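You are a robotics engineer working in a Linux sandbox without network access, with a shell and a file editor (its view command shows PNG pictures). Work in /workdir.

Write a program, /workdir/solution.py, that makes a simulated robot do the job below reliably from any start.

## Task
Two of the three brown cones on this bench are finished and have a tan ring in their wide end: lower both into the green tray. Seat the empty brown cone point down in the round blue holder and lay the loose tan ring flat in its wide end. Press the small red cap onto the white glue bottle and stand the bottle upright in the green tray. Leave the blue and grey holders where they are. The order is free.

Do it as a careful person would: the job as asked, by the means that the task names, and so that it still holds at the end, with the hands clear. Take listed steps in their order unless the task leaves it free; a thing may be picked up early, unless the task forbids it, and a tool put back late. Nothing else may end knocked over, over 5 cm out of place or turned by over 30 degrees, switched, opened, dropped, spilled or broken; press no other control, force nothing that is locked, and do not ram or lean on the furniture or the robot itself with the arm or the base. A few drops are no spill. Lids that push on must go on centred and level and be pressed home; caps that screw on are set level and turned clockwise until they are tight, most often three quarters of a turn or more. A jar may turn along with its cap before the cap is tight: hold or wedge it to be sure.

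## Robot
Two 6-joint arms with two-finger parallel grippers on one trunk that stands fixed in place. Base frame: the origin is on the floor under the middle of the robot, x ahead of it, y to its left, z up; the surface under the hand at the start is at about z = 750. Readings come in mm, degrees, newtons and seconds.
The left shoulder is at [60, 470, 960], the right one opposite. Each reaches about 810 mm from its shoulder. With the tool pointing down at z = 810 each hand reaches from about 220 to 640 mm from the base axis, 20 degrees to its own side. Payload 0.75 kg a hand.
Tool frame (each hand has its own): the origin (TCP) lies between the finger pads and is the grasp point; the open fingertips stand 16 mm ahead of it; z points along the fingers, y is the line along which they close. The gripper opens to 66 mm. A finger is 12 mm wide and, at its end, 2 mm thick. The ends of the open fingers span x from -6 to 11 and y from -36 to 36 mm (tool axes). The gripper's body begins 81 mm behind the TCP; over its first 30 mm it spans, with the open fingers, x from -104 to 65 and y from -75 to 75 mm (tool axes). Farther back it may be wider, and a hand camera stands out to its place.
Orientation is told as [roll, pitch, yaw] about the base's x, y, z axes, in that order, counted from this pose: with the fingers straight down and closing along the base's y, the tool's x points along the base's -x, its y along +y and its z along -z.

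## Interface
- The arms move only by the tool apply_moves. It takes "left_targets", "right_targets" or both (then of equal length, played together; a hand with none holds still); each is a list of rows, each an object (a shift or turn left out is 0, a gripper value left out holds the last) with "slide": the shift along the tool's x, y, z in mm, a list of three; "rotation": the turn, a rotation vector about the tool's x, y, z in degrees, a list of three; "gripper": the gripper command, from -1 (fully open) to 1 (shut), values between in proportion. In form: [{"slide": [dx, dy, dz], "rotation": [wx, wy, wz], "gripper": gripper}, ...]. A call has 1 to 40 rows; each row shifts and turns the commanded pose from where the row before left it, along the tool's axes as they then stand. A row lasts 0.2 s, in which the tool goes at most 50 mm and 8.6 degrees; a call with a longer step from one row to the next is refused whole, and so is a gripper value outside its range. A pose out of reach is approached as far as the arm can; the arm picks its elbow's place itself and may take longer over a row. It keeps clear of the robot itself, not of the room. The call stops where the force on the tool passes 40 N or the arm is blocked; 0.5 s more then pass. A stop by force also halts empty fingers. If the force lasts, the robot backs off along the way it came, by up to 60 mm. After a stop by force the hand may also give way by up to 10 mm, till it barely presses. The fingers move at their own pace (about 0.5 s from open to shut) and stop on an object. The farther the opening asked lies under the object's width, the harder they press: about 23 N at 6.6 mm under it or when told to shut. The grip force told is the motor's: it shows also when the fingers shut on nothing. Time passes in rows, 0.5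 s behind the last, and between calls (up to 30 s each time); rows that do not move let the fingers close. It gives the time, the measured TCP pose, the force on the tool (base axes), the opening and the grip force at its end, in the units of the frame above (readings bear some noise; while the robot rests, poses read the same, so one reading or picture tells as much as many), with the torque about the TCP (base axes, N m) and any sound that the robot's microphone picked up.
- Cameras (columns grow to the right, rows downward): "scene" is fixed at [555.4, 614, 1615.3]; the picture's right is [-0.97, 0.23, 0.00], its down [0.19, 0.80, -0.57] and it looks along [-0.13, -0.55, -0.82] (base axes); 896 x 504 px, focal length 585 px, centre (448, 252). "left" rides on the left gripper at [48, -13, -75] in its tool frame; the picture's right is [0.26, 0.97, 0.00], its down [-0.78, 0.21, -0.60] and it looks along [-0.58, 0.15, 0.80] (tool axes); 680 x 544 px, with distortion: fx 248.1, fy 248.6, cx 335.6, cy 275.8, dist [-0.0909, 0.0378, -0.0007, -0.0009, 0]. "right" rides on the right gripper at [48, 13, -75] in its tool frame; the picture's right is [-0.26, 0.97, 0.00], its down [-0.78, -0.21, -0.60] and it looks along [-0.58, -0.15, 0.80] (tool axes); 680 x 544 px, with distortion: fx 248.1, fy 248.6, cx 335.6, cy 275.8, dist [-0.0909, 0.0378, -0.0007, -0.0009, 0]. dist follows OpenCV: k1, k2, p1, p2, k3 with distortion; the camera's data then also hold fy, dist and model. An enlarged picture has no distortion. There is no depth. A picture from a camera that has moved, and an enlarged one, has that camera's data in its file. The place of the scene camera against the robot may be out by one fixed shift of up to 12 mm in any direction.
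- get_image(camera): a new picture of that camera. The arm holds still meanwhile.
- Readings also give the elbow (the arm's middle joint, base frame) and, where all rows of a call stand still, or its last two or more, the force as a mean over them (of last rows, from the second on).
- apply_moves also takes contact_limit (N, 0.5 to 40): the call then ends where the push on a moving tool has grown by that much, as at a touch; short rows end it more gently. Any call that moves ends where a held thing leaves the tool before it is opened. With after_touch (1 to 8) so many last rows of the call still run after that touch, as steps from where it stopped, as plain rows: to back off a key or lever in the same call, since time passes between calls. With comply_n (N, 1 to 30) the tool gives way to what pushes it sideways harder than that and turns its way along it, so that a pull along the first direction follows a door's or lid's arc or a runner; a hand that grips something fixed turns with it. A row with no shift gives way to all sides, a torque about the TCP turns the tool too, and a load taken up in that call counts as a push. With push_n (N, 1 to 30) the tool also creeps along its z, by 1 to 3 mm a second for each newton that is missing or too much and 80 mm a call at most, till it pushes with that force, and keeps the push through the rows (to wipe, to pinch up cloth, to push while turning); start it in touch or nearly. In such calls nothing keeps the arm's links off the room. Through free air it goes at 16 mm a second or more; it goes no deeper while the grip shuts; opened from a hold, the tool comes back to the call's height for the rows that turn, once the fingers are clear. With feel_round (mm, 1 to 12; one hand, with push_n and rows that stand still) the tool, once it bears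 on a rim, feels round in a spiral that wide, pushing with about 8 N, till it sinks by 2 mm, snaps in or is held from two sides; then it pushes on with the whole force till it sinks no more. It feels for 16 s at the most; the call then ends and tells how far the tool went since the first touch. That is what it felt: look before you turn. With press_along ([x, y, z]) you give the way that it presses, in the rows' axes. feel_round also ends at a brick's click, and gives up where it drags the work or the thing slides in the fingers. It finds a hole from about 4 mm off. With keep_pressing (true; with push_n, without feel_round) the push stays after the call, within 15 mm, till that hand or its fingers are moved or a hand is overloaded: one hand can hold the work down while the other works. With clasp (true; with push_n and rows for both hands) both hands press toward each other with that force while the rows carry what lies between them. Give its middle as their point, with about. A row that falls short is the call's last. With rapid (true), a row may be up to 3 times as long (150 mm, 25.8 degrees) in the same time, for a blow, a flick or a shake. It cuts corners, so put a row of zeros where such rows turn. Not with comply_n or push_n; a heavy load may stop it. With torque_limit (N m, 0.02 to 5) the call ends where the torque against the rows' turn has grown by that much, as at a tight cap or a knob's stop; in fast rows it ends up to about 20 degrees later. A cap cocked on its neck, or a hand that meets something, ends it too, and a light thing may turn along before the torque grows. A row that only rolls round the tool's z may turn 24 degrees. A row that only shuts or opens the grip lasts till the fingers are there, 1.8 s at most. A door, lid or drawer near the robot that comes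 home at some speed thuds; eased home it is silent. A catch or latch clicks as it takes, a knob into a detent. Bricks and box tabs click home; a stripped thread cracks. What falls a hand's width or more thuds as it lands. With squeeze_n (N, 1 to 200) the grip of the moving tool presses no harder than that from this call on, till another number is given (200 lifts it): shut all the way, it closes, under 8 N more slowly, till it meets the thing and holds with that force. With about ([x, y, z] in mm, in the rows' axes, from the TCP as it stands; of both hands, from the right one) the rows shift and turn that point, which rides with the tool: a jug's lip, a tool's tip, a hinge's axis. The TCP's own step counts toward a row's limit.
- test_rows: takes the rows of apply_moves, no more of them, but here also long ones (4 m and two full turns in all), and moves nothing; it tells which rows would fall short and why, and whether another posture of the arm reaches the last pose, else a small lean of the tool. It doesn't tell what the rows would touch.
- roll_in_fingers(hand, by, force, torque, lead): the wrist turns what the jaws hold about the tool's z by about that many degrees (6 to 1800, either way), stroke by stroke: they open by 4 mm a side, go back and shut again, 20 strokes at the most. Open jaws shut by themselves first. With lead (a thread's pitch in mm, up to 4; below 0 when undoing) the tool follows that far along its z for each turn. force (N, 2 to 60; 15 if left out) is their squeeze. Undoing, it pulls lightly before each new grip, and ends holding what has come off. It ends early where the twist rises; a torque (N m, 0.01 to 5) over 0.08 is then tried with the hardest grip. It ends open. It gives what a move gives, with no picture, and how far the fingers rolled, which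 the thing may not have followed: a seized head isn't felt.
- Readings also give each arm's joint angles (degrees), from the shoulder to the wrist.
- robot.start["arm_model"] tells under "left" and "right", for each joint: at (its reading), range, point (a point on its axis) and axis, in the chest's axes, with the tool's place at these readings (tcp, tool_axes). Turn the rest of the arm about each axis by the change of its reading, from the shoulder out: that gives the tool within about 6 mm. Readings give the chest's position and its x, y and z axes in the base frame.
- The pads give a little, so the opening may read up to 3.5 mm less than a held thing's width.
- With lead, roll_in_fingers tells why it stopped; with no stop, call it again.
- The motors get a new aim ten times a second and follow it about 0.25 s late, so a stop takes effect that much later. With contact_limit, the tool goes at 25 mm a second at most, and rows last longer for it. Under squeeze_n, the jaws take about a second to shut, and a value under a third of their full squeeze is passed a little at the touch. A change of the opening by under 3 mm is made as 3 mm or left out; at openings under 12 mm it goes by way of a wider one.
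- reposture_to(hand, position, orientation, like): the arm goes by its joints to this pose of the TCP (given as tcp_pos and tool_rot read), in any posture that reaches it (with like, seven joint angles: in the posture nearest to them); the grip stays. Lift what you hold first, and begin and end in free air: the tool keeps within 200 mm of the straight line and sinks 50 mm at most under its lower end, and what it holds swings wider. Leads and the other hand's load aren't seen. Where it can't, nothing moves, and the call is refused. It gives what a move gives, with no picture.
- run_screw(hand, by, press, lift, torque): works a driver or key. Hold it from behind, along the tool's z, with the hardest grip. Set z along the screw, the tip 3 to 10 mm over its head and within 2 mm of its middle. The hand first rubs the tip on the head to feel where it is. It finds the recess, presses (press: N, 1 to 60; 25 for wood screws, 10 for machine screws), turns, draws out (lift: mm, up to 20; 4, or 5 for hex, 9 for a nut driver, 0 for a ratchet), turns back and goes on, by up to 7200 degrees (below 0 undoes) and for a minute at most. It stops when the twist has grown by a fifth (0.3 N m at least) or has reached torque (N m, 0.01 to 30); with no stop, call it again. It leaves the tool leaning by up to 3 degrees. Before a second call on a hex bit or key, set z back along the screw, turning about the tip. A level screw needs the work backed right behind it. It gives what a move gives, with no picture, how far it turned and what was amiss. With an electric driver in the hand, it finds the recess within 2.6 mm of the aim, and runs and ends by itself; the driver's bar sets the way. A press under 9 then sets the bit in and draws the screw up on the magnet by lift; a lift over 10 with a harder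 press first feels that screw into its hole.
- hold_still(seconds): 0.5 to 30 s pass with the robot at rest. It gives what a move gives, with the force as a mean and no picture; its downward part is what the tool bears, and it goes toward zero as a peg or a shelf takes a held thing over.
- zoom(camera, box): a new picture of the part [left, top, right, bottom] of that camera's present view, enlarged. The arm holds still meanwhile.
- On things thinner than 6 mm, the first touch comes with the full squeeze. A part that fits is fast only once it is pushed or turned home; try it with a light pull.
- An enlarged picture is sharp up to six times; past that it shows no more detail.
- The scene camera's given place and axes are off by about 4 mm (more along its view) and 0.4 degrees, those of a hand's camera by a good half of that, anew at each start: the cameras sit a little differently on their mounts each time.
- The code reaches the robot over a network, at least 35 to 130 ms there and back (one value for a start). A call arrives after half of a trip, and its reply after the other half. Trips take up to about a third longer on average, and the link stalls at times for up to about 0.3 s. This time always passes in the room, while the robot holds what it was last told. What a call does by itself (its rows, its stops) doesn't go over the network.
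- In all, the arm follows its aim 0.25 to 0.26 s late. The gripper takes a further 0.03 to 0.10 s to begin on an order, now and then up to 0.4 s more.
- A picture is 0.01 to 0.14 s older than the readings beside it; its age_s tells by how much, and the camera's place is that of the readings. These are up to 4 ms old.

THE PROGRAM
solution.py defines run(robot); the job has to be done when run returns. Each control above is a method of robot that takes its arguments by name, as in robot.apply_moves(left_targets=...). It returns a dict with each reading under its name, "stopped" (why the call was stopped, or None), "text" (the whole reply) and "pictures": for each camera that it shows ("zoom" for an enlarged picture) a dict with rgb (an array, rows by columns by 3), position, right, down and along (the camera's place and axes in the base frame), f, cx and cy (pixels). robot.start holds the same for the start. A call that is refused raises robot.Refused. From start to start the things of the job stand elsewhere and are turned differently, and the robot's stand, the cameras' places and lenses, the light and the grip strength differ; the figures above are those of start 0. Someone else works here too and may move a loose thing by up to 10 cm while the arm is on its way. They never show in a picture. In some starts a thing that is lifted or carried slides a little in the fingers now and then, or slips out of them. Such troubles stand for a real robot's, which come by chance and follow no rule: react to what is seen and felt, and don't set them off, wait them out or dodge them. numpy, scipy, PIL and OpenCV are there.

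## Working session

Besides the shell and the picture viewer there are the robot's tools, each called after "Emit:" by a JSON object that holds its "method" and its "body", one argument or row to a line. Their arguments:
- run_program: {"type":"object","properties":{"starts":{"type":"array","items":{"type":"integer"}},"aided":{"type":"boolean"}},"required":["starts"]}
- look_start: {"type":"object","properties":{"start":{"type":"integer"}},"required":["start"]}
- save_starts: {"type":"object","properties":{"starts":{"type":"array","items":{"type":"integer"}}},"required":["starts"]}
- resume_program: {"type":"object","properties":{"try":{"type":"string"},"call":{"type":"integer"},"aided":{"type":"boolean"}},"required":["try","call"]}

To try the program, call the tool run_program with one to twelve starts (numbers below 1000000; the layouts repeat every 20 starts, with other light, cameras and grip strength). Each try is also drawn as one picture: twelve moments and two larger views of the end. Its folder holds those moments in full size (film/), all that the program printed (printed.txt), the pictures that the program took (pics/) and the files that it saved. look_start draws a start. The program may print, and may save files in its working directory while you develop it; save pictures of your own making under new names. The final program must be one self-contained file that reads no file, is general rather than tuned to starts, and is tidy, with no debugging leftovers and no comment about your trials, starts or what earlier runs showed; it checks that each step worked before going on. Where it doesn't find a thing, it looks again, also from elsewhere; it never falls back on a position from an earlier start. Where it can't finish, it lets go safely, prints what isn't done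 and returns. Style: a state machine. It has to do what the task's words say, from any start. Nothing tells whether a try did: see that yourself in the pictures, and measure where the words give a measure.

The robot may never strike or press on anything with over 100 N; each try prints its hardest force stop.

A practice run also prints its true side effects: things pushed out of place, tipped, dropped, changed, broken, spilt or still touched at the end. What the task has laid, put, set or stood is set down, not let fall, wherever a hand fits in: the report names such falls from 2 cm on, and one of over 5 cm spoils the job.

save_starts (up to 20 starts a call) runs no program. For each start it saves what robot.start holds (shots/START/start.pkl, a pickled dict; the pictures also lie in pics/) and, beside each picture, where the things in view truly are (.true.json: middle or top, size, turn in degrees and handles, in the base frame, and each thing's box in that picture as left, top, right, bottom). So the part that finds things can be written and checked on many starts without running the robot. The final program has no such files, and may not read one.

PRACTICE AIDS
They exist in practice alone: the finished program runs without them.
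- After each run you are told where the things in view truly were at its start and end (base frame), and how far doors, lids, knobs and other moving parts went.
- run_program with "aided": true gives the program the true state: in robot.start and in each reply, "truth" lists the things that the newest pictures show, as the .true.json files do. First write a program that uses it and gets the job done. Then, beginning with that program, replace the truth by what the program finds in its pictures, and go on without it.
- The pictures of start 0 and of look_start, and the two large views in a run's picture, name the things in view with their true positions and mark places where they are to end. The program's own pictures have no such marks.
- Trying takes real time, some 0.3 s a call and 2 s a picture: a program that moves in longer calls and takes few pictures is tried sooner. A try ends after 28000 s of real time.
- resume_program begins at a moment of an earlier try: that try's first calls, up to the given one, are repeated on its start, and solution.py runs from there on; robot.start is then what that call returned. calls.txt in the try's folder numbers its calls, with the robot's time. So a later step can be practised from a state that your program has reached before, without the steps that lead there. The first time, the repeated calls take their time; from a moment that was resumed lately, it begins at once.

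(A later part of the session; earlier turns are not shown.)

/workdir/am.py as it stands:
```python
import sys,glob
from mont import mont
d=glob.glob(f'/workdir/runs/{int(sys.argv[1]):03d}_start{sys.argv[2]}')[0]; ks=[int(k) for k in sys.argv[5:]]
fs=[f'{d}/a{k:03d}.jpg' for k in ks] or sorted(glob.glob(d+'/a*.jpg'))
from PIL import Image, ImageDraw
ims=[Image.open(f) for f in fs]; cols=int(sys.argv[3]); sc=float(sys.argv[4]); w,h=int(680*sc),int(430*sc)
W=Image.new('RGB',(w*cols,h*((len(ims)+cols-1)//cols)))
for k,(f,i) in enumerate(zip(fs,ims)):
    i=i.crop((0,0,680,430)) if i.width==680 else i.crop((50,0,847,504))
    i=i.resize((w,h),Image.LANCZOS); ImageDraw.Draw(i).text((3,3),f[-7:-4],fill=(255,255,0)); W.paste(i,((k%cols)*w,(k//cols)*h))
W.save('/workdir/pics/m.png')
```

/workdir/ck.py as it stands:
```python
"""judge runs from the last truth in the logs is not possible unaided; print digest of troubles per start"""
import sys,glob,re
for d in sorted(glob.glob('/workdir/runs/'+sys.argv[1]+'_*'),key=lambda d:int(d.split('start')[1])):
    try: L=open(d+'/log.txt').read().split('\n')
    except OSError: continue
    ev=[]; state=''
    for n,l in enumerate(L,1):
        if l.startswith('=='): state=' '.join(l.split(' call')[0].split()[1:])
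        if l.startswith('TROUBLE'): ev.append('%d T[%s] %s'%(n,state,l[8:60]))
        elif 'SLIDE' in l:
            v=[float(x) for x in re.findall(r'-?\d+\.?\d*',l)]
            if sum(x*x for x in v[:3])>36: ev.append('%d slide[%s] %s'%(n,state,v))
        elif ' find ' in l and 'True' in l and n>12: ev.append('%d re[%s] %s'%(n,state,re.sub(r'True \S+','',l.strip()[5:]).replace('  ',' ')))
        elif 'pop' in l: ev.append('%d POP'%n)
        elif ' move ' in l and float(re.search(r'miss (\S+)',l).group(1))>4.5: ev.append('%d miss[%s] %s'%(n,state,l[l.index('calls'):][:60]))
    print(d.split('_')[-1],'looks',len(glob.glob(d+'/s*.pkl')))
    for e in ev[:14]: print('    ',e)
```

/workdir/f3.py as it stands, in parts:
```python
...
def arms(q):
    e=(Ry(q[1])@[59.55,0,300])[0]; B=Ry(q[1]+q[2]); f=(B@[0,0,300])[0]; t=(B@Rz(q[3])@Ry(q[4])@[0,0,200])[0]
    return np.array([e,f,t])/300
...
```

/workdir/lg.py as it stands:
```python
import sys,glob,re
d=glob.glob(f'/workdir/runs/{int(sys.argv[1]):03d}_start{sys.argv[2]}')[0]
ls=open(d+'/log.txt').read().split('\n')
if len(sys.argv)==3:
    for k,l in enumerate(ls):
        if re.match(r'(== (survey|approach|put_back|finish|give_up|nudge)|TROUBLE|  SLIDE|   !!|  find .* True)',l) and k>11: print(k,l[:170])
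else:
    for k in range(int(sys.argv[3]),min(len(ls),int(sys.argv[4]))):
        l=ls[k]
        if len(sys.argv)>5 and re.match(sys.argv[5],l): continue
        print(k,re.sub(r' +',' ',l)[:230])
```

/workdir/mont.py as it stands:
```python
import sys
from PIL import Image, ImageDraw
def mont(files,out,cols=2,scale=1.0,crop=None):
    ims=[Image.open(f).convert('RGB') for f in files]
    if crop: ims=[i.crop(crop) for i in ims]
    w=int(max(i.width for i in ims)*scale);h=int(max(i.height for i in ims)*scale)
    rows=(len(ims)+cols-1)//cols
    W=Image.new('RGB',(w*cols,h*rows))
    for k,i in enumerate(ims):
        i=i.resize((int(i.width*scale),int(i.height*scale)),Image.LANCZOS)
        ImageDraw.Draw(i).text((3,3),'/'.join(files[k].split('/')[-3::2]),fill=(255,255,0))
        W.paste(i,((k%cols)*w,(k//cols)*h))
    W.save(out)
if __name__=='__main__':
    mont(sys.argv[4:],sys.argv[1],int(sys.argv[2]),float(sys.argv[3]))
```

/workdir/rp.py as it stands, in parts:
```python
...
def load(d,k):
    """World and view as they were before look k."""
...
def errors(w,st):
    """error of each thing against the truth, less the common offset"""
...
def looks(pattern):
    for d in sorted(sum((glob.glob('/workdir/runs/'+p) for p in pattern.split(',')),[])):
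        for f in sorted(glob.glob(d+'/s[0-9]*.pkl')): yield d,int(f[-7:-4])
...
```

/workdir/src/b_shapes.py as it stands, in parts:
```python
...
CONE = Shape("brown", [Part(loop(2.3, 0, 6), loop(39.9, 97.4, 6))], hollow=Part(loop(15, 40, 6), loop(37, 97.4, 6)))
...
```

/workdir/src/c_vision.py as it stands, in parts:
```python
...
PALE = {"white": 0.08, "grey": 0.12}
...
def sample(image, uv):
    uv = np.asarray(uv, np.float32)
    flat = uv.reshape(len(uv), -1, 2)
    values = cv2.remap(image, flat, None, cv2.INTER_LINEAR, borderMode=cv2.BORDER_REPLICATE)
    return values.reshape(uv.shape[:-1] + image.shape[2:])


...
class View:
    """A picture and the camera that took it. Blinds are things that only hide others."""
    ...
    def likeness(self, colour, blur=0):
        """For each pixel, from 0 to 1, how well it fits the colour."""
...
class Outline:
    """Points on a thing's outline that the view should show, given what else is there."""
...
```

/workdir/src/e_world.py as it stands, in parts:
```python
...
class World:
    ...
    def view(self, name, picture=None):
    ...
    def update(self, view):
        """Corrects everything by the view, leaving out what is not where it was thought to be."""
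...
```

Emit:
{"method": "run_program", "body": {
  "starts": [30,31,32,33,34,35,36,37,40,41,42,43],
  "aided": true
}}

```text
start 30: the program ran to its end; ended at 348 s after 187 calls; force stops 0; side effects: none; picture: runs/020_start30/film.png
truly, at the start (base frame, mm): finished cone middle [355.0, 164.0, 804.0], turned -90.0 degrees; green packing tray middle [570.0, 14.0, 775.0], turned -90.0 degrees; finished cone middle [400.0, -176.0, 804.0], turned -90.0 degrees; brown cone middle [598.0, 223.0, 799.0], turned 106.0 degrees; blue cone holder top [355.0, 164.0, 755.0], turned -90.0 degrees; tan ring middle [425.0, 358.0, 758.0], turned 122.0 degrees; glue bottle middle [346.0, -66.0, 804.0], turned -73.0 degrees; green packing tray top [570.0, 14.0, 754.0], turned -90.0 degrees; cone holder middle [355.0, 164.0, 776.0], turned -90.0 degrees; glue bottle cap middle [350.0, 70.0, 767.0], turned -90.0 degrees; cone holder middle [400.0, -176.0, 776.0], turned -90.0 degrees
truly, at the end (base frame, mm): finished cone middle [543.0, 38.0, 772.0], turned 15.0 degrees; green packing tray middle [570.0, 14.0, 775.0], turned -90.0 degrees; finished cone middle [486.0, -26.0, 772.0], turned 146.0 degrees; brown cone middle [354.0, 164.0, 804.0], turned 29.0 degrees; blue cone holder top [354.0, 164.0, 755.0], turned -91.0 degrees; tan ring middle [354.0, 163.0, 846.0], turned 89.0 degrees; glue bottle middle [590.0, -67.0, 808.0], turned -168.0 degrees; green packing tray top [570.0, 14.0, 754.0], turned -90.0 degrees; cone holder middle [354.0, 164.0, 776.0], turned -91.0 degrees; cone holder middle [401.0, -173.0, 776.0], turned -90.0 degrees
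The job is done.

start 31: the program ran to its end; ended at 309 s after 172 calls; force stops 0; side effects: none; picture: runs/020_start31/film.png
truly, at the start (base frame, mm): finished cone middle [355.0, 147.0, 804.0], turned -90.0 degrees; green packing tray middle [570.0, -3.0, 775.0], turned -90.0 degrees; finished cone middle [400.0, -193.0, 804.0], turned -90.0 degrees; brown cone middle [543.0, 250.0, 799.0], turned -45.0 degrees; blue cone holder top [355.0, 147.0, 755.0], turned -90.0 degrees; tan ring middle [460.0, 373.0, 758.0], turned -15.0 degrees; glue bottle middle [329.0, -59.0, 804.0], turned -147.0 degrees; green packing tray top [570.0, -3.0, 754.0], turned -90.0 degrees; glue bottle cap middle [350.0, 70.0, 767.0], turned -90.0 degrees; cone holder middle [400.0, -193.0, 776.0], turned -90.0 degrees; cone holder middle [355.0, 147.0, 776.0], turned -90.0 degrees; marker pen middle [650.0, -253.0, 759.0], turned -90.0 degrees
truly, at the end (base frame, mm): finished cone middle [541.0, 23.0, 772.0], turned -2.0 degrees; green packing tray middle [570.0, -3.0, 775.0], turned -90.0 degrees; finished cone middle [502.0, -77.0, 772.0], turned -103.0 degrees; brown cone middle [353.0, 147.0, 804.0], turned -90.0 degrees; blue cone holder top [353.0, 147.0, 755.0], turned -90.0 degrees; tan ring middle [352.0, 146.0, 845.0], turned -30.0 degrees; glue bottle middle [610.0, -84.0, 808.0], turned 155.0 degrees; green packing tray top [570.0, -3.0, 754.0], turned -90.0 degrees; cone holder middle [353.0, 147.0, 776.0], turned -90.0 degrees; cone holder middle [400.0, -193.0, 776.0], turned -90.0 degrees
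The job is done.

start 32: the program ran to its end; ended at 310 s after 165 calls; force stops 0; side effects: none; picture: runs/020_start32/film.png
truly, at the start (base frame, mm): finished cone middle [355.0, 168.0, 804.0], turned -90.0 degrees; green packing tray middle [570.0, 18.0, 775.0], turned -90.0 degrees; finished cone middle [400.0, -172.0, 804.0], turned -90.0 degrees; brown cone middle [635.0, 237.0, 799.0], turned 94.0 degrees; blue cone holder top [355.0, 168.0, 755.0], turned -90.0 degrees; tan ring middle [349.0, 270.0, 758.0], turned 103.0 degrees; glue bottle middle [341.0, -2.0, 804.0], turned -112.0 degrees; green packing tray top [570.0, 18.0, 754.0], turned -90.0 degrees; cone holder middle [400.0, -172.0, 776.0], turned -90.0 degrees; glue bottle cap middle [350.0, 70.0, 767.0], turned -90.0 degrees; cone holder middle [355.0, 168.0, 776.0], turned -90.0 degrees; marker pen middle [650.0, -232.0, 759.0], turned -90.0 degrees
truly, at the end (base frame, mm): finished cone middle [549.0, 41.0, 772.0], turned 29.0 degrees; green packing tray middle [570.0, 18.0, 775.0], turned -90.0 degrees; finished cone middle [501.0, -54.0, 772.0], turned -101.0 degrees; brown cone middle [355.0, 167.0, 804.0], turned 30.0 degrees; blue cone holder top [355.0, 167.0, 755.0], turned -90.0 degrees; tan ring middle [355.0, 167.0, 845.0], turned -150.0 degrees; glue bottle middle [470.0, 36.0, 808.0], turned -99.0 degrees; green packing tray top [570.0, 18.0, 754.0], turned -90.0 degrees; cone holder middle [355.0, 167.0, 776.0], turned -90.0 degrees; cone holder middle [399.0, -172.0, 776.0], turned -89.0 degrees; glue bottle cap middle [470.0, 36.0, 849.0], turned -44.0 degrees
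truly, parts that move: drill chuck turns from 0 (shut) to 360 (open) degrees: 0 at the start, 0 to 0 on the way, 0 at the end
The job is done.

start 33: the program ran to its end; ended at 399 s after 220 calls; force stops 0; side effects: none; picture: runs/020_start33/film.png
truly, at the start (base frame, mm): finished cone middle [405.0, -9.0, 804.0], turned -90.0 degrees; green packing tray middle [667.0, -147.0, 775.0], turned -86.0 degrees; finished cone middle [450.0, -349.0, 804.0], turned -90.0 degrees; brown cone middle [525.0, 48.0, 799.0], turned 14.0 degrees; blue cone holder top [405.0, -9.0, 755.0], turned -90.0 degrees; tan ring middle [390.0, 196.0, 758.0], turned 135.0 degrees; glue bottle middle [425.0, -248.0, 804.0], turned 137.0 degrees; green packing tray top [667.0, -147.0, 754.0], turned -86.0 degrees; cone holder middle [405.0, -9.0, 776.0], turned -90.0 degrees; glue bottle cap middle [400.0, -80.0, 767.0], turned -90.0 degrees; cone holder middle [450.0, -349.0, 776.0], turned -90.0 degrees
truly, at the end (base frame, mm): finished cone middle [643.0, -111.0, 772.0], turned -72.0 degrees; green packing tray middle [665.0, -148.0, 775.0], turned -86.0 degrees; finished cone middle [602.0, -211.0, 772.0], turned -57.0 degrees; brown cone middle [404.0, -4.0, 804.0], turned -29.0 degrees; blue cone holder top [404.0, -4.0, 755.0], turned -90.0 degrees; tan ring middle [405.0, -3.0, 845.0], turned -29.0 degrees; glue bottle middle [559.0, -73.0, 808.0], turned 69.0 degrees; green packing tray top [665.0, -148.0, 754.0], turned -86.0 degrees; cone holder middle [450.0, -350.0, 776.0], turned -90.0 degrees; cone holder middle [404.0, -4.0, 776.0], turned -90.0 degrees
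lower: stopped: stopped in row 8 (right hand): the held thing left the tool; the commanded pose is now the measured one
recover: stopped: stopped in row 1 (right hand): the held thing left the tool; the commanded pose is now the measured one
lower: the empty cone has slid in the fingers
The job is done.

start 34: the program ran to its end; ended at 352 s after 183 calls; force stops 0; side effects: none; picture: runs/020_start34/film.png
truly, at the start (base frame, mm): finished cone middle [355.0, 167.0, 804.0], turned -90.0 degrees; green packing tray middle [570.0, 17.0, 775.0], turned -90.0 degrees; finished cone middle [400.0, -173.0, 804.0], turned -90.0 degrees; brown cone middle [541.0, 254.0, 799.0], turned -177.0 degrees; blue cone holder top [355.0, 167.0, 755.0], turned -90.0 degrees; tan ring middle [327.0, 286.0, 758.0], turned -162.0 degrees; glue bottle middle [332.0, 17.0, 804.0], turned 33.0 degrees; green packing tray top [570.0, 17.0, 754.0], turned -90.0 degrees; cone holder middle [400.0, -173.0, 776.0], turned -90.0 degrees; glue bottle cap middle [350.0, 70.0, 767.0], turned -90.0 degrees; cone holder middle [355.0, 167.0, 776.0], turned -90.0 degrees; marker pen middle [650.0, -233.0, 759.0], turned -90.0 degrees
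truly, at the end (base frame, mm): finished cone middle [546.0, 40.0, 772.0], turned 13.0 degrees; green packing tray middle [570.0, 17.0, 775.0], turned -90.0 degrees; finished cone middle [502.0, -56.0, 772.0], turned -102.0 degrees; brown cone middle [353.0, 167.0, 804.0], turned 150.0 degrees; blue cone holder top [353.0, 167.0, 755.0], turned -90.0 degrees; tan ring middle [354.0, 167.0, 845.0], turned 90.0 degrees; glue bottle middle [471.0, 96.0, 808.0], turned 6.0 degrees; green packing tray top [570.0, 17.0, 754.0], turned -90.0 degrees; cone holder middle [353.0, 167.0, 776.0], turned -90.0 degrees; cone holder middle [399.0, -173.0, 776.0], turned -89.0 degrees; glue bottle cap middle [471.0, 96.0, 849.0], turned 131.0 degrees
The job is done.

start 35: the program ran to its end; ended at 361 s after 195 calls; force stops 0; side effects: none; picture: runs/020_start35/film.png
truly, at the start (base frame, mm): finished cone middle [405.0, 49.0, 804.0], turned -90.0 degrees; green packing tray middle [620.0, -101.0, 775.0], turned -90.0 degrees; finished cone middle [450.0, -291.0, 804.0], turned -90.0 degrees; brown cone middle [561.0, 96.0, 799.0], turned -24.0 degrees; blue cone holder top [405.0, 49.0, 755.0], turned -90.0 degrees; tan ring middle [523.0, 227.0, 758.0], turned -167.0 degrees; glue bottle middle [393.0, -68.0, 804.0], turned 17.0 degrees; green packing tray top [620.0, -101.0, 754.0], turned -90.0 degrees; cone holder middle [405.0, 49.0, 776.0], turned -90.0 degrees; glue bottle cap middle [400.0, -130.0, 767.0], turned -90.0 degrees; cone holder middle [450.0, -291.0, 776.0], turned -90.0 degrees
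truly, at the end (base frame, mm): finished cone middle [577.0, -57.0, 772.0], turned 62.0 degrees; green packing tray middle [620.0, -101.0, 775.0], turned -90.0 degrees; finished cone middle [599.0, -145.0, 772.0], turned -180.0 degrees; brown cone middle [409.0, 47.0, 804.0], turned -29.0 degrees; blue cone holder top [409.0, 47.0, 755.0], turned -90.0 degrees; tan ring middle [409.0, 48.0, 846.0], turned -149.0 degrees; glue bottle middle [519.0, -182.0, 808.0], turned -6.0 degrees; green packing tray top [620.0, -101.0, 754.0], turned -90.0 degrees; cone holder middle [449.0, -292.0, 776.0], turned -90.0 degrees; glue bottle cap middle [519.0, -182.0, 849.0], turned -132.0 degrees; cone holder middle [409.0, 47.0, 776.0], turned -90.0 degrees
The job is done.

start 36: the program ran to its end; ended at 409 s after 219 calls; force stops 0; side effects: none; picture: runs/020_start36/film.png
truly, at the start (base frame, mm): finished cone middle [405.0, 48.0, 804.0], turned -90.0 degrees; green packing tray middle [620.0, -102.0, 775.0], turned -90.0 degrees; finished cone middle [450.0, -292.0, 804.0], turned -90.0 degrees; brown cone middle [589.0, 148.0, 799.0], turned 6.0 degrees; blue cone holder top [405.0, 48.0, 755.0], turned -90.0 degrees; tan ring middle [461.0, 285.0, 758.0], turned -58.0 degrees; glue bottle middle [406.0, -200.0, 804.0], turned -148.0 degrees; green packing tray top [620.0, -102.0, 754.0], turned -90.0 degrees; cone holder middle [405.0, 48.0, 776.0], turned -90.0 degrees; glue bottle cap middle [400.0, -130.0, 767.0], turned -90.0 degrees; cone holder middle [450.0, -292.0, 776.0], turned -90.0 degrees
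truly, at the end (base frame, mm): finished cone middle [615.0, -71.0, 772.0], turned -92.0 degrees; green packing tray middle [620.0, -102.0, 775.0], turned -90.0 degrees; finished cone middle [555.0, -143.0, 772.0], turned 64.0 degrees; brown cone middle [406.0, 48.0, 804.0], turned -30.0 degrees; blue cone holder top [406.0, 47.0, 755.0], turned -90.0 degrees; tan ring middle [406.0, 47.0, 845.0], turned -90.0 degrees; glue bottle middle [522.0, -42.0, 808.0], turned 84.0 degrees; green packing tray top [620.0, -102.0, 754.0], turned -90.0 degrees; cone holder middle [451.0, -294.0, 776.0], turned -89.0 degrees; cone holder middle [406.0, 47.0, 776.0], turned -90.0 degrees; glue bottle cap middle [522.0, -42.0, 849.0], turned -130.0 degrees
The job is done.

start 37: the program ran to its end; ended at 338 s after 182 calls; force stops 0; side effects: none; picture: runs/020_start37/film.png
truly, at the start (base frame, mm): finished cone middle [355.0, 166.0, 804.0], turned -90.0 degrees; green packing tray middle [570.0, 16.0, 775.0], turned -90.0 degrees; finished cone middle [400.0, -174.0, 804.0], turned -90.0 degrees; brown cone middle [630.0, 207.0, 799.0], turned -105.0 degrees; blue cone holder top [355.0, 166.0, 755.0], turned -90.0 degrees; tan ring middle [518.0, 274.0, 758.0], turned 171.0 degrees; glue bottle middle [362.0, -62.0, 804.0], turned 133.0 degrees; green packing tray top [570.0, 16.0, 754.0], turned -90.0 degrees; cone holder middle [400.0, -174.0, 776.0], turned -90.0 degrees; glue bottle cap middle [350.0, 70.0, 767.0], turned -90.0 degrees; cone holder middle [355.0, 166.0, 776.0], turned -90.0 degrees; marker pen middle [650.0, -234.0, 759.0], turned -90.0 degrees
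truly, at the end (base frame, mm): finished cone middle [544.0, 43.0, 772.0], turned -1.0 degrees; green packing tray middle [570.0, 16.0, 775.0], turned -90.0 degrees; finished cone middle [501.0, -58.0, 772.0], turned -103.0 degrees; brown cone middle [356.0, 166.0, 804.0], turned -150.0 degrees; blue cone holder top [356.0, 166.0, 755.0], turned -90.0 degrees; tan ring middle [356.0, 165.0, 845.0], turned 150.0 degrees; glue bottle middle [470.0, 98.0, 808.0], turned -173.0 degrees; green packing tray top [570.0, 16.0, 754.0], turned -90.0 degrees; cone holder middle [356.0, 166.0, 776.0], turned -90.0 degrees; cone holder middle [398.0, -174.0, 776.0], turned -89.0 degrees; glue bottle cap middle [470.0, 98.0, 849.0], turned -116.0 degrees
The job is done.

start 40: the program ran to its end; ended at 359 s after 187 calls; force stops 0; side effects: none; picture: runs/020_start40/film.png
truly, at the start (base frame, mm): finished cone middle [405.0, 243.0, 804.0], turned -90.0 degrees; green packing tray middle [620.0, 93.0, 775.0], turned -90.0 degrees; finished cone middle [450.0, -97.0, 804.0], turned -90.0 degrees; brown cone middle [636.0, 342.0, 799.0], turned -152.0 degrees; blue cone holder top [405.0, 243.0, 755.0], turned -90.0 degrees; tan ring middle [374.0, 381.0, 758.0], turned -14.0 degrees; glue bottle middle [395.0, -4.0, 804.0], turned 101.0 degrees; green packing tray top [620.0, 93.0, 754.0], turned -90.0 degrees; cone holder middle [450.0, -97.0, 776.0], turned -90.0 degrees; glue bottle cap middle [400.0, -180.0, 767.0], turned -90.0 degrees; cone holder middle [405.0, 243.0, 776.0], turned -90.0 degrees; marker pen middle [700.0, -157.0, 759.0], turned -90.0 degrees
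truly, at the end (base frame, mm): finished cone middle [601.0, 116.0, 772.0], turned 28.0 degrees; green packing tray middle [620.0, 93.0, 775.0], turned -90.0 degrees; finished cone middle [539.0, 129.0, 772.0], turned -171.0 degrees; brown cone middle [404.0, 243.0, 804.0], turned 150.0 degrees; blue cone holder top [404.0, 243.0, 755.0], turned -90.0 degrees; tan ring middle [404.0, 243.0, 845.0], turned -90.0 degrees; glue bottle middle [518.0, 54.0, 808.0], turned 121.0 degrees; green packing tray top [620.0, 93.0, 754.0], turned -90.0 degrees; cone holder middle [404.0, 243.0, 776.0], turned -90.0 degrees; cone holder middle [450.0, -97.0, 776.0], turned -90.0 degrees; glue bottle cap middle [518.0, 54.0, 849.0], turned -80.0 degrees
The job is done.

start 41: the program ran to its end; ended at 331 s after 175 calls; force stops 0; side effects: none; picture: runs/020_start41/film.png
truly, at the start (base frame, mm): finished cone middle [355.0, 148.0, 804.0], turned -90.0 degrees; green packing tray middle [570.0, -2.0, 775.0], turned -90.0 degrees; finished cone middle [400.0, -192.0, 804.0], turned -90.0 degrees; brown cone middle [610.0, 248.0, 799.0], turned 164.0 degrees; blue cone holder top [355.0, 148.0, 755.0], turned -90.0 degrees; tan ring middle [399.0, 305.0, 758.0], turned -82.0 degrees; glue bottle middle [335.0, -43.0, 804.0], turned 91.0 degrees; green packing tray top [570.0, -2.0, 754.0], turned -90.0 degrees; cone holder middle [400.0, -192.0, 776.0], turned -90.0 degrees; glue bottle cap middle [350.0, 70.0, 767.0], turned -90.0 degrees; cone holder middle [355.0, 148.0, 776.0], turned -90.0 degrees; marker pen middle [650.0, -252.0, 759.0], turned -90.0 degrees
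truly, at the end (base frame, mm): finished cone middle [550.0, 19.0, 772.0], turned 28.0 degrees; green packing tray middle [570.0, -2.0, 775.0], turned -90.0 degrees; finished cone middle [499.0, -74.0, 772.0], turned -104.0 degrees; brown cone middle [353.0, 148.0, 804.0], turned 90.0 degrees; blue cone holder top [353.0, 148.0, 755.0], turned -90.0 degrees; tan ring middle [353.0, 148.0, 845.0], turned -90.0 degrees; glue bottle middle [469.0, 17.0, 808.0], turned 62.0 degrees; green packing tray top [570.0, -2.0, 754.0], turned -90.0 degrees; cone holder middle [353.0, 148.0, 776.0], turned -90.0 degrees; cone holder middle [398.0, -192.0, 776.0], turned -89.0 degrees; glue bottle cap middle [469.0, 17.0, 849.0], turned -84.0 degrees
truly, parts that move: drill chuck turns from 0 (shut) to 360 (open) degrees: 0 at the start, 0 to 0 on the way, 0 at the end
lower: stopped: stopped in row 5 (left hand): the held thing left the tool; the commanded pose is now the measured one
The job is done.

start 42: the program ran to its end; ended at 384 s after 212 calls; force stops 0; side effects: none; picture: runs/020_start42/film.png
truly, at the start (base frame, mm): finished cone middle [375.0, 50.0, 804.0], turned -90.0 degrees; green packing tray middle [590.0, -100.0, 775.0], turned -90.0 degrees; finished cone middle [420.0, -290.0, 804.0], turned -90.0 degrees; brown cone middle [661.0, 100.0, 799.0], turned -93.0 degrees; blue cone holder top [375.0, 50.0, 755.0], turned -90.0 degrees; tan ring middle [419.0, 186.0, 758.0], turned -63.0 degrees; glue bottle middle [406.0, -74.0, 804.0], turned -22.0 degrees; green packing tray top [590.0, -100.0, 754.0], turned -90.0 degrees; glue bottle cap middle [400.0, -180.0, 767.0], turned -90.0 degrees; cone holder middle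 [375.0, 50.0, 776.0], turned -90.0 degrees; cone holder middle [420.0, -290.0, 776.0], turned -90.0 degrees
truly, at the end (base frame, mm): finished cone middle [585.0, -64.0, 772.0], turned -166.0 degrees; green packing tray middle [590.0, -100.0, 775.0], turned -90.0 degrees; finished cone middle [523.0, -142.0, 772.0], turned 67.0 degrees; brown cone middle [376.0, 49.0, 804.0], turned -148.0 degrees; blue cone holder top [376.0, 49.0, 755.0], turned -88.0 degrees; tan ring middle [376.0, 49.0, 845.0], turned -88.0 degrees; glue bottle middle [489.0, -22.0, 808.0], turned 3.0 degrees; green packing tray top [590.0, -100.0, 754.0], turned -90.0 degrees; cone holder middle [420.0, -290.0, 776.0], turned -91.0 degrees; cone holder middle [376.0, 49.0, 776.0], turned -88.0 degrees; glue bottle cap middle [489.0, -22.0, 849.0], turned -29.0 degrees
approach: the first cone has moved
approach: the ring is gone
The job is done.

start 43: the program ran to its end; ended at 421 s after 216 calls; force stops 0; side effects: none; picture: runs/020_start43/film.png
truly, at the start (base frame, mm): finished cone middle [405.0, 16.0, 804.0], turned -90.0 degrees; green packing tray middle [620.0, -134.0, 775.0], turned -90.0 degrees; finished cone middle [450.0, -324.0, 804.0], turned -90.0 degrees; brown cone middle [497.0, 139.0, 799.0], turned -68.0 degrees; blue cone holder top [405.0, 16.0, 755.0], turned -90.0 degrees; tan ring middle [384.0, 232.0, 758.0], turned 37.0 degrees; glue bottle middle [400.0, -219.0, 804.0], turned -179.0 degrees; green packing tray top [620.0, -134.0, 754.0], turned -90.0 degrees; cone holder middle [405.0, 16.0, 776.0], turned -90.0 degrees; glue bottle cap middle [400.0, -80.0, 767.0], turned -90.0 degrees; cone holder middle [450.0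, -324.0, 776.0], turned -90.0 degrees
truly, at the end (base frame, mm): finished cone middle [612.0, -104.0, 772.0], turned 29.0 degrees; green packing tray middle [620.0, -134.0, 775.0], turned -90.0 degrees; finished cone middle [525.0, -167.0, 772.0], turned -140.0 degrees; brown cone middle [405.0, 15.0, 804.0], turned -150.0 degrees; blue cone holder top [405.0, 15.0, 755.0], turned -90.0 degrees; tan ring middle [405.0, 14.0, 845.0], turned -150.0 degrees; glue bottle middle [518.0, -53.0, 808.0], turned -149.0 degrees; cone holder middle [450.0, -324.0, 776.0], turned -90.0 degrees; glue bottle cap middle [518.0, -53.0, 849.0], turned -68.0 degrees; cone holder middle [405.0, 15.0, 776.0], turned -90.0 degrees
approach: the first cone has moved
The job is done.
```

```bash
cd /workdir; python ck.py 020 | cut -c1-170
```

```text
start30 looks 52
     81 slide[carry second cone] [-6.8, -0.5, 0.5, 0.3, 5.4, -1.7]
start31 looks 49
     20 re[survey None] cap 0.90 [353.3 75. 766.8] e[3 5 0] t0/0
start32 looks 51
     20 re[survey None] cap 0.90 [348.  67.2 766.8] e[-2 -3 0] t0/0
start33 looks 62
     86 T[lower second cone] stopped: stopped in row 8 (right hand): the held thi
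     89 T[recover second cone] stopped: stopped in row 1 (right hand): the held thi
     96 re[survey second cone] second cone 0.86 [ 594.3 -193.8 771.4] e[ 1 0 -1] t71/71
     203 slide[lower empty cone] [-0.8, -0.9, 12.5, -1.5, -0.2, -4.7]
     206 T[lower empty cone] the empty cone has slid in the fingers
     283 slide[lower second cone] [6.7, -0.6, -3.8, -3.5, -4.3, 3.3]
start34 looks 51
     20 re[survey None] cap 0.90 [358.1 63.8 766.8] e[ 8 -6 0] t0/0
start35 looks 57
     214 slide[lower empty cone] [-6.1, 1.0, -1.0, 0.1, 0.7, 5.0]
start36 looks 76
     13 re[survey None] tray 0.90 [ 623.6 -103.7 776. ] e[ 4 -2 1] t0/0
     27 re[survey None] bottle 0.74 [ 408.9 -201.9 804.1] e[ 3 -2 0] t0/0
start37 looks 55
     13 re[survey None] tray 0.90 [568.2  8. 775.5] e[-2 -8 0] t0/0
start40 looks 54
     22 re[survey None] bottle 0.50 [ 698. -157.2 761. ] e[ 303 -153 -43] t89/0
     29 re[survey None] bottle 0.64 [392.3 -3.4 804. ] e[-3 1 0] t0/0
start41 looks 50
     20 re[survey None] cap 0.90 [345.2 68.8 766.8] e[-5 -1 0] t0/0
     228 T[lower ring] stopped: stopped in row 5 (left hand): the held thin
     236 re[survey ring] ring 0.90 [350.8 148.3 845.8] e[-2 0 1] t2/0
start42 looks 60
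     20 re[survey None] cap 0.90 [ 395.4 -185.2 766.8] e[-5 -5 0] t0/0
     33 re[approach first cone] first cone 0.60 [371.1 48. 800.8] e[-4 -2 -3] t2/0
     36 T[approach first cone] the first cone has moved
     235 T[approach ring] the ring is gone
     240 re[survey ring] ring 0.90 [512.4 165.6 757.6] e[-3 -2 0] t0/0
start43 looks 64
     26 re[survey None] cap 0.90 [404.3 -87.6 766.8] e[ 4 -8 0] t0/0
     42 re[approach first cone] first cone 0.59 [535.2 35. 798.8] e[ 38 -104  0] t0/0
     45 T[approach first cone] the first cone has moved
     50 re[survey first cone] first cone 0.90 [408.2  9.2 802.6] e[ 3 -7 -1] t0/0
```

```bash
cd /workdir && python lg.py 20 33 66 100 | cut -c1-190; echo; python lg.py 20 41 212 240 | cut -c1-190; echo; python lg.py 20 43 34 56 '     errors' | cut -c1-190;  python lg.py 20 42 26 42 '     errors' | cut -c1-190
```

```text
66  errors [-0.7 0. -0.1 3.3 1.1 -0.7 4.6 -4.7 0.1] in tool [10.4 0.6 94.7] axis [-88. -0. -48.] doubt 0.9
67  move [ 414.4 -370.2 838.8] calls 46..46 miss 1.3 [ 0.8 0.7 0.7 0.1 0.2 -0.1] F [ 3.7 -0.2 -3.4]
68  look 14 right 0.3s tray 0.0 0.00 e[0 2 0] t0/0 | blue 0.4 1.00 | grey 0.8 0.58 | bott 0.9 0.41 | empt 0.6 0.90 | firs 0.2 0.86 | seco 0.7 0.94 e[ 1 0 -1] t0/0 
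69  errors [-0.6 -0. -0.1 3.4 1.1 -0.6 4.6 -4.7 0.1] in tool [13.1 -0.3 53.6] axis [-88. 0. -47.] doubt 0.7
70  move [ 440.1 -355.1 822.9] calls 48..49 miss 0.7 [ 0.5 -0.3 -0.4 -0.1 -0.2 0.2] F [ 0.8 -0.3 -1.8]
71  look 15 right 0.1s tray 0.0 0.00 e[0 2 0] t0/0 | grey 0.7 0.54 | bott 0.7 0.39 | empt 0.2 0.93 | seco 0.7 0.96 e[ 1 0 -1] t0/0 
72  errors [-0.6 -0. -0.1 3.4 1.2 -0.6 4.7 -4.7 -0.1] in tool [11.5 0.5 19.9] axis [-88. -0. -47.] doubt 0.6
73 == grip second cone call 50 t 103.4 real 187
74  grip 0 -> 54.1 33.1
75  move [ 440.7 -355.1 882.4] calls 52..52 miss 1.4 [ 0.5 -1.2 0.1 -0.2 0.2 -0. ] F [-1.5 -2. -3. ]
76 == carry second cone call 52 t 107.3 real 194
77  look 16 right 0.5s tray 0.2 0.99 e[0 2 0] t0/0 | grey 0.4 0.87 | bott 0.6 0.61 | empt 1.0 0.85 | firs 0.7 0.74 | seco 0.8 0.92 e[ 0 0 -1] t0/0 
78  errors [-0.6 -0. -0. 3.4 1.2 -0.6 4.8 -4.7 -0.2] in tool [11.7 0.2 19.7] axis [-88. -1. -48.] doubt 1.4
79  way second cone right 7.2 [ 29. 42. 65. -9. 55. -102.]
80 == lower second cone call 56 t 117.2 real 216
81  look 17 right 0.3s tray 0.5 1.00 e[0 2 0] t0/0 | blue 0.9 0.95 | ring 0.8 0.66 | cap 1.0 0.98 | empt 0.5 0.98 | firs 0.2 0.94 | seco 0.8 0.96 e[1 1 0] t71/72 
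82  errors [-0.7 -0.1 -0.1 3.5 1. -0.7 4.9 -4.7 -0.2] in tool [11.7 0.3 19.5] axis [-88. -1. -47.] doubt 1.0
83  move [ 591.1 -214. 861.6] calls 58..58 miss 2.8 [-0.8 0. -2.6 -0. 0.2 -0.1] F [ 8. 5.1 -2.4]
84  !! 59 apply_moves stopped in row 8 (right hand): the held thing left the tool; the commanded pose is now the measured one stopped in row 8 (right hand): the held thing left the tool; the
85 TROUBLE stopped: stopped in row 8 (right hand): the held thing left the tool; the commanded pose is now the measured one
86 == recover second cone call 59 t 122.2 real 228
87  !! 60 apply_moves stopped in row 1 (right hand): the held thing left the tool; the commanded pose is now the measured one stopped in row 1 (right hand): the held thing left the tool; the
88 TROUBLE stopped: stopped in row 1 (right hand): the held thing left the tool; the commanded pose is now the measured one
89 == recover second cone call 60 t 122.7 real 228
90  grip 0 -> 0.0 24.3
91  grip 66.0 -> 65.9 0.0
92  grip 66.0 -> 65.9 0.0
93 == survey second cone call 63 t 125.9 real 233
94  look 18 scene 0.1s tray 1.0 0.98 e[0 1 0] t0/0 | blue 1.0 1.00 | grey 1.0 0.97 | ring 1.0 0.87 | cap 1.0 0.99 | bott 1.0 0.68 | empt 1.0 1.00 | firs 0.9 0.78 | seco 1.0 0.31 e[ 15 -17 -1
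95  find second cone True 2.1s 0.86 [ 594.3 -193.8 771.4] e[ 1 0 -1] t71/71
96  look 19 scene 0.1s tray 0.8 0.88 e[0 0 0] t0/0 | blue 0.6 1.00 | grey 0.4 0.89 | cap 1.0 1.00 | bott 0.8 0.68 | firs 1.0 0.70 | seco 1.0 0.89 e[ 1 0 -1] t71/71 | empt 1.0 0.99 
97  find second cone False 0.0s
98  look 20 right 0.1s tray 0.8 0.94 e[0 0 0] t0/0 | firs 0.9 0.93 | seco 0.7 0.94 e[ 0 0 -1] t71/71 | empt 1.0 0.99 
99  errors [-0.8 -0.1 -0. 3.5 1.2 -0.7 4.9 -4.4 0.1] in tool [ 5.5 -1.9 226.2] axis [ 26. 85. -45.] doubt 0.9

212  move [400. 303.7 775.8] calls 148..148 miss 1.0 [ 0. -0.9 -0.5 0. -0.1 0. ] F [-3.7 2. -2.4]
213  look 42 left 0.1s ring 1.0 0.81 e[-3 0 -1] t0/0 | empt 0.0 0.00 e[-2 2 -1] t0/1 
214  errors [ 0.5 -0.3 0.3 -1.9 -1. -3.8 -4.5 2.6 -1.4] in tool [ 4.3 1. 17.9] axis [ -0. 0. -100.] doubt 0.6
215 == grip ring call 149 t 285.6 real 488
216  grip 0 -> 56.5 32.8
217  move [400. 303. 815.4] calls 151..151 miss 1.9 [ 1.5 -1.1 -0.4 -0.1 -0.2 0.1] F [ 4.4 -2.1 -1.2]
218 == carry ring call 151 t 289.3 real 493
219  look 43 left 0.2s blue 0.2 1.00 | ring 0.9 0.82 e[-3 1 -1] t2/0 | empt 0.0 0.00 e[-2 2 -1] t0/1 
220  errors [ 0.5 -0.3 0.3 -1.9 -1. -3.7 -4.5 2.6 -1.4] in tool [ 4.5 -0. 18.2] axis [ 4. 1. -100.] doubt 14.4
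221  way ring left 0.1 [-48. 23. 88. 2. 72. -14.]
222 == lower ring call 153 t 293.5 real 500
223  look 44 left 0.2s tray 0.6 0.91 | blue 0.3 1.00 | ring 0.9 0.70 e[-2 1 -1] t0/1 | bott 0.5 0.86 | cap 1.0 0.99 | empt 0.5 0.99 e[-2 1 -1] t0/1 | firs 1.0 0.90 
224  errors [ 0.6 -0.3 0.3 -1.7 -1. -3.5 -4.2 2.1 -1.2] in tool [ 4. 0.1 18.9] axis [ 3. 2. -100.] doubt 1.3
225  move [354.6 146.2 907.2] calls 155..155 miss 2.0 [-1.4 0.1 -1.2 0.3 0.2 -0.1] F [-1. -0.4 -2.1]
226  !! 157 apply_moves stopped in row 5 (left hand): the held thing left the tool; the commanded pose is now the measured one stopped in row 5 (left hand): the held thing left the tool; the
227 TROUBLE stopped: stopped in row 5 (left hand): the held thing left the tool; the commanded pose is now the measured one
228 == recover ring call 157 t 299.9 real 512
229  grip 0 -> 0.0 23.1
230  grip 66.0 -> 65.8 0.0
231  grip 66.0 -> 65.8 0.1
232  move [354.6 146.2 907.2] calls 161..161 miss 2.2 [-0.5 0.3 -2.1 0.2 0.2 -0.1] F [-2.6 2.6 -2.5]
233 == survey ring call 161 t 305.3 real 517
234  look 45 scene 0.1s tray 1.0 0.96 | blue 0.7 1.00 | grey 0.8 0.95 | ring 0.1 0.00 e[ -2 1 -87] t0/0 | bott 0.7 0.91 | cap 0.7 0.88 | empt 0.7 0.85 e[-2 1 -1] t0/0 | seco 0.9 0.76 | firs 
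235  find ring True 0.0s 0.90 [350.8 148.3 845.8] e[-2 0 1] t2/0
236  look 46 scene 0.1s tray 0.3 0.94 | blue 0.7 0.99 | ring 1.0 0.90 e[-2 1 1] t2/0 | bott 0.7 0.84 | cap 1.0 0.94 | empt 0.7 0.87 e[-2 1 -1] t0/0 | seco 0.6 0.86 | firs 1.0 0.99 
237  find ring False 0.0s
238  look 47 left 0.2s tray 0.8 0.94 | blue 0.7 1.00 | ring 0.9 0.92 e[-2 1 0] t2/0 | bott 0.6 0.89 | cap 0.8 0.96 | empt 0.7 0.90 e[-2 1 -1] t0/0 | seco 0.5 0.86 | firs 1.0 0.96 
239  errors [ 0.7 -0.3 0.3 -1.9 -0.9 -3.5 -3.9 2.2 -0.8] in tool [-17.4 1.3 156.9] axis [-37. -3. -93.] doubt 1.0

34  find cap False 0.0s
35  look 7 right 0.4s tray 0.8 0.96 | blue 0.7 1.00 | grey 0.4 0.83 | cap 1.0 1.00 | bott 1.0 0.49 | empt 0.8 1.00 | seco 0.3 0.98 | firs 0.3 1.00 
36  find cap False 0.0s
37 == choose None call 18 t 44.1 real 78
38  way first cone right 8.5 [ 66. 26. 111. -93. 32. 129.]
39 == approach first cone call 18 t 44.1 real 82
40  grip 66.0 -> 66.0 0.1
41  find first cone True 0.2s 0.59 [535.2 35. 798.8] e[ 38 -104 0] t0/0
42  look 8 right 0.4s tray 0.2 0.98 e[ 4 -5 0] t0/0 | blue 0.8 1.00 | ring 1.0 0.66 | cap 1.0 1.00 | empt 0.5 0.77 | firs 0.9 0.57 e[ 38 -104 0] t0/0 MOVED ['first cone']
44 TROUBLE the first cone has moved
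45 == recover first cone call 21 t 54.2 real 96
46  grip 66.0 -> 66.0 0.0
47 == survey first cone call 22 t 55.8 real 98
48  look 9 scene 0.2s tray 0.9 0.95 e[ 4 -4 0] t0/0 | blue 1.0 0.75 | grey 0.7 0.83 | ring 1.0 0.86 | cap 1.0 0.04 | bott 1.0 0.66 | empt 0.9 0.99 | seco 0.7 0.99 | firs 0.9 0.01 e[ 38 -104 
49  find first cone True 0.2s 0.90 [408.2 9.2 802.6] e[ 3 -7 -1] t0/0
50  look 10 scene 0.1s tray 0.4 0.94 e[ 4 -5 0] t0/0 | blue 0.8 0.98 | bott 0.3 0.56 | empt 1.0 0.99 | firs 0.7 0.98 e[ 3 -6 -1] t0/0 
51  find first cone False 0.0s
52  look 11 left 0.2s tray 0.7 0.86 e[ 4 -4 0] t0/0 | blue 0.7 0.99 | grey 0.4 0.97 | cap 0.9 0.95 | empt 1.0 0.97 | seco 0.4 0.95 | firs 0.7 0.86 e[ 3 -6 -1] t0/0 
54  find first cone False 0.0s
55 == choose first cone call 27 t 67.1 real 123
26  look 5 left 0.1s tray 0.3 0.97 | empt 1.0 0.92 
27  find empty cone False 0.0s
28 == choose None call 14 t 33.5 real 55
29  way first cone right 10.6 [ 76. 30. 103. -86. 37. 118.]
30 == approach first cone call 14 t 33.5 real 57
31  grip 66.0 -> 65.9 0.0
32  find first cone True 0.3s 0.60 [371.1 48. 800.8] e[-4 -2 -3] t2/0
33  look 6 right 0.6s tray 0.2 1.00 e[-4 -3 0] t0/0 | blue 0.8 0.98 | ring 1.0 0.71 | bott 0.9 0.60 | empt 0.5 0.79 | firs 0.5 0.61 e[-4 -2 -3] t2/0 MOVED ['first cone']
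35 TROUBLE the first cone has moved
36 == recover first cone call 18 t 46.8 real 75
37  grip 66.0 -> 65.9 0.1
38 == survey first cone call 19 t 48.2 real 76
39  look 7 scene 0.1s tray 0.9 0.94 e[-4 -3 0] t0/0 | blue 0.8 0.98 | grey 0.7 0.87 | ring 1.0 0.87 | bott 0.8 0.83 | cap 0.8 0.62 | seco 0.7 0.99 | empt 1.0 0.91 | firs 0.7 0.54 e[-5 -2 -3]
40  find first cone False 0.3s
41 == choose first cone call 21 t 54.9 real 84
```

```bash
cd /workdir && python am.py 20 43 2 0.9 8 12 && cp pics/m.png pics/m1.png && python am.py 20 42 2 0.9 6 8 && python -c "
import cv2,numpy as np
cv2.imwrite('pics/m.png',np.vstack([cv2.imread('pics/m1.png'),cv2.imread('pics/m.png')]))"
```

```text
(no output)
```

View /workdir/pics/m.png

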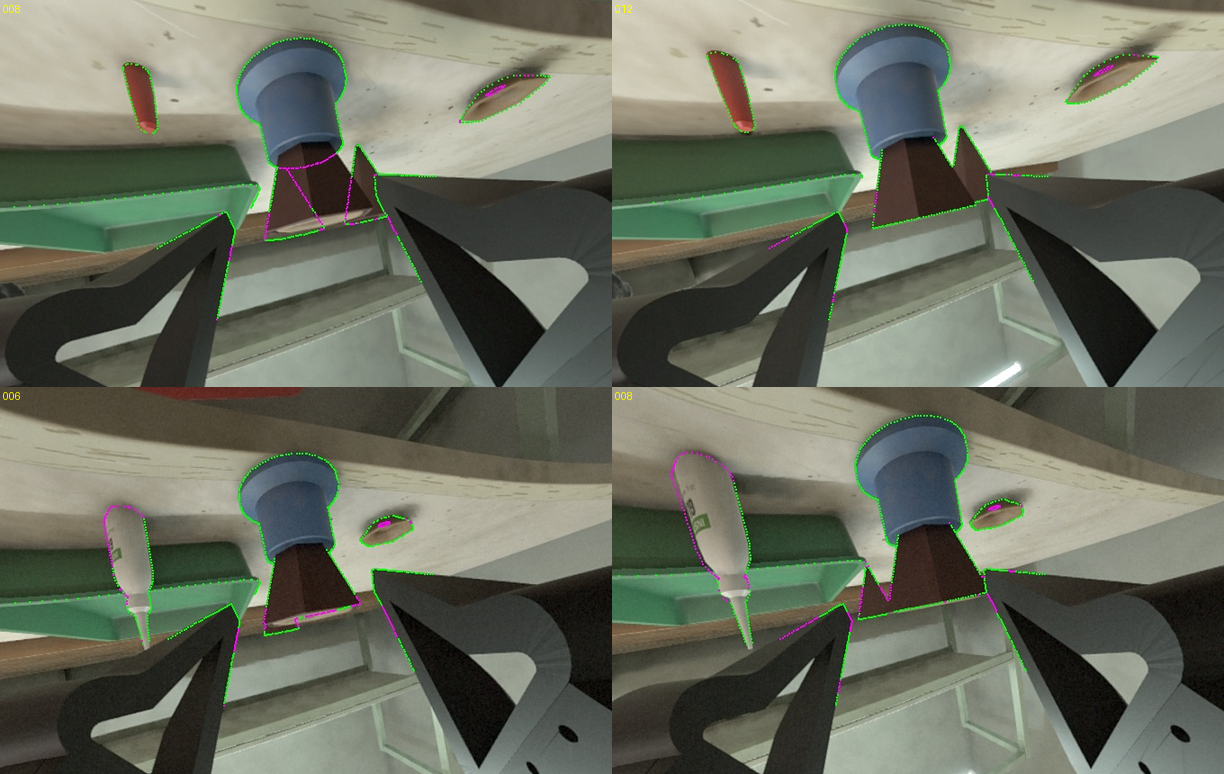

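```bash
cd /workdir && nproc && cat > t26.py <<'E'
from rp import *
import multiprocessing as mp
_like=View.likeness
MODE=[0]
_meas=Outline.measure
def measure(self,reach):
    offsets = np.arange(-reach - 3, reach + 3.1, 0.5)
    uv = self.uv[:, None] + offsets[:, None] * self.normal[:, None]
    sideways = self.normal[:, None, ::-1] * [1, -1]
    tone = sum(sample(self.view.tone, uv + k * sideways) for k in (-1, 0, 1)) / 3
    like = sum(sample(self.view.likeness(self.colour), uv + k * sideways) for k in (-1, 0, 1)) / 3
    like2=like
    if MODE[0] and self.colour=='brown':
        like2=np.maximum(like,MODE[0]*sum(sample(self.view.likeness('tan'), uv + k * sideways) for k in (-1, 0, 1)) / 3)
    step = np.linalg.norm(tone[:, 7:-5] - tone[:, 5:-7], axis=-1)
    inner = np.maximum(like2[:, 3:-11], like2[:, 1:-13])
    outer = np.minimum(like[:, 11:-3], like[:, 13:-1])
    if self.colour in PALE:
        step = np.hypot(step, 0.05 * np.maximum(like[:, 5:-7] - like[:, 7:-5], 0))
        fitting, faint = (0.2 + 0.8 * inner) * (1 - 0.5 * outer), 0.015
    else:
        fitting, faint = np.minimum(2 * inner, 1) * np.clip(1.85 - 1.7 * outer / inner, 0.1, 1), 0.04
    offsets, before, at, after = offsets[7:-7], step[:, :-2], step[:, 1:-1], step[:, 2:]
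    worth = fitting * at ** 2 / (at ** 2 + faint ** 2) * (at >= before) * (at > after)
    liking = worth * (at + 0.02) ** 0.3 * np.exp(-0.5 * (offsets / reach) ** 2)
    peaks = offsets + 0.5 * np.clip(0.5 * (after - before) / np.maximum(2 * at - before - after, 1e-6), -0.5, 0.5)
    best = np.arange(self.count), liking.argmax(1)
    return peaks[best], worth[best]
Outline.measure=measure
def f(x):
    d,k=x; out=[]
    for m in (0,0.6):
        MODE[0]=m; w,v,st=load(d,k)
        if st['cam']=='scene' or any(a.held for a in w.arms.values()): return []
        w.update(v); e=errors(w,st)
        out.append({n:(t.seen,t.quality,np.linalg.norm(e.get(n,np.zeros(3)))) for n,t in w.things.items() if t.shape is CONE and np.linalg.norm(t.middle-v.camera.position)<230})
    return [(d[-12:],k,n,*out[0][n],*out[1][n]) for n in out[0] if n in out[1] and out[0][n][0]>0.4]
if __name__=='__main__':
    r=sum(mp.Pool(4).map(f,[x for x in looks('020*') if x[1]<22]),[])
    a=np.array([x[3:] for x in r]); print(len(a),a.mean(0),np.percentile(a,[2,10,50,90,98],axis=0))
    for x in r:
        if min(x[4],x[7])<0.6: print(x[:3],np.array(x[3:]))
E
time python t26.py
```

```text
2
97 [0.71 0.93 1.16 0.71 0.93 1.17] [[0.49 0.67 0.31 0.49 0.67 0.31]
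 [0.57 0.86 0.55 0.57 0.86 0.55]
 [0.65 0.95 1.15 0.65 0.95 1.15]
 [1.   0.98 1.88 1.   0.98 1.88]
 [1.   1.   2.67 1.   1.   2.67]]
('/020_start42', 6, 'first cone') [0.48 0.5  1.51 0.48 0.5  1.51]
('/020_start43', 8, 'first cone') [0.49 0.47 1.15 0.49 0.49 1.19]
real	0m30.007s
user	0m57.740s
sys	0m0.607s
```

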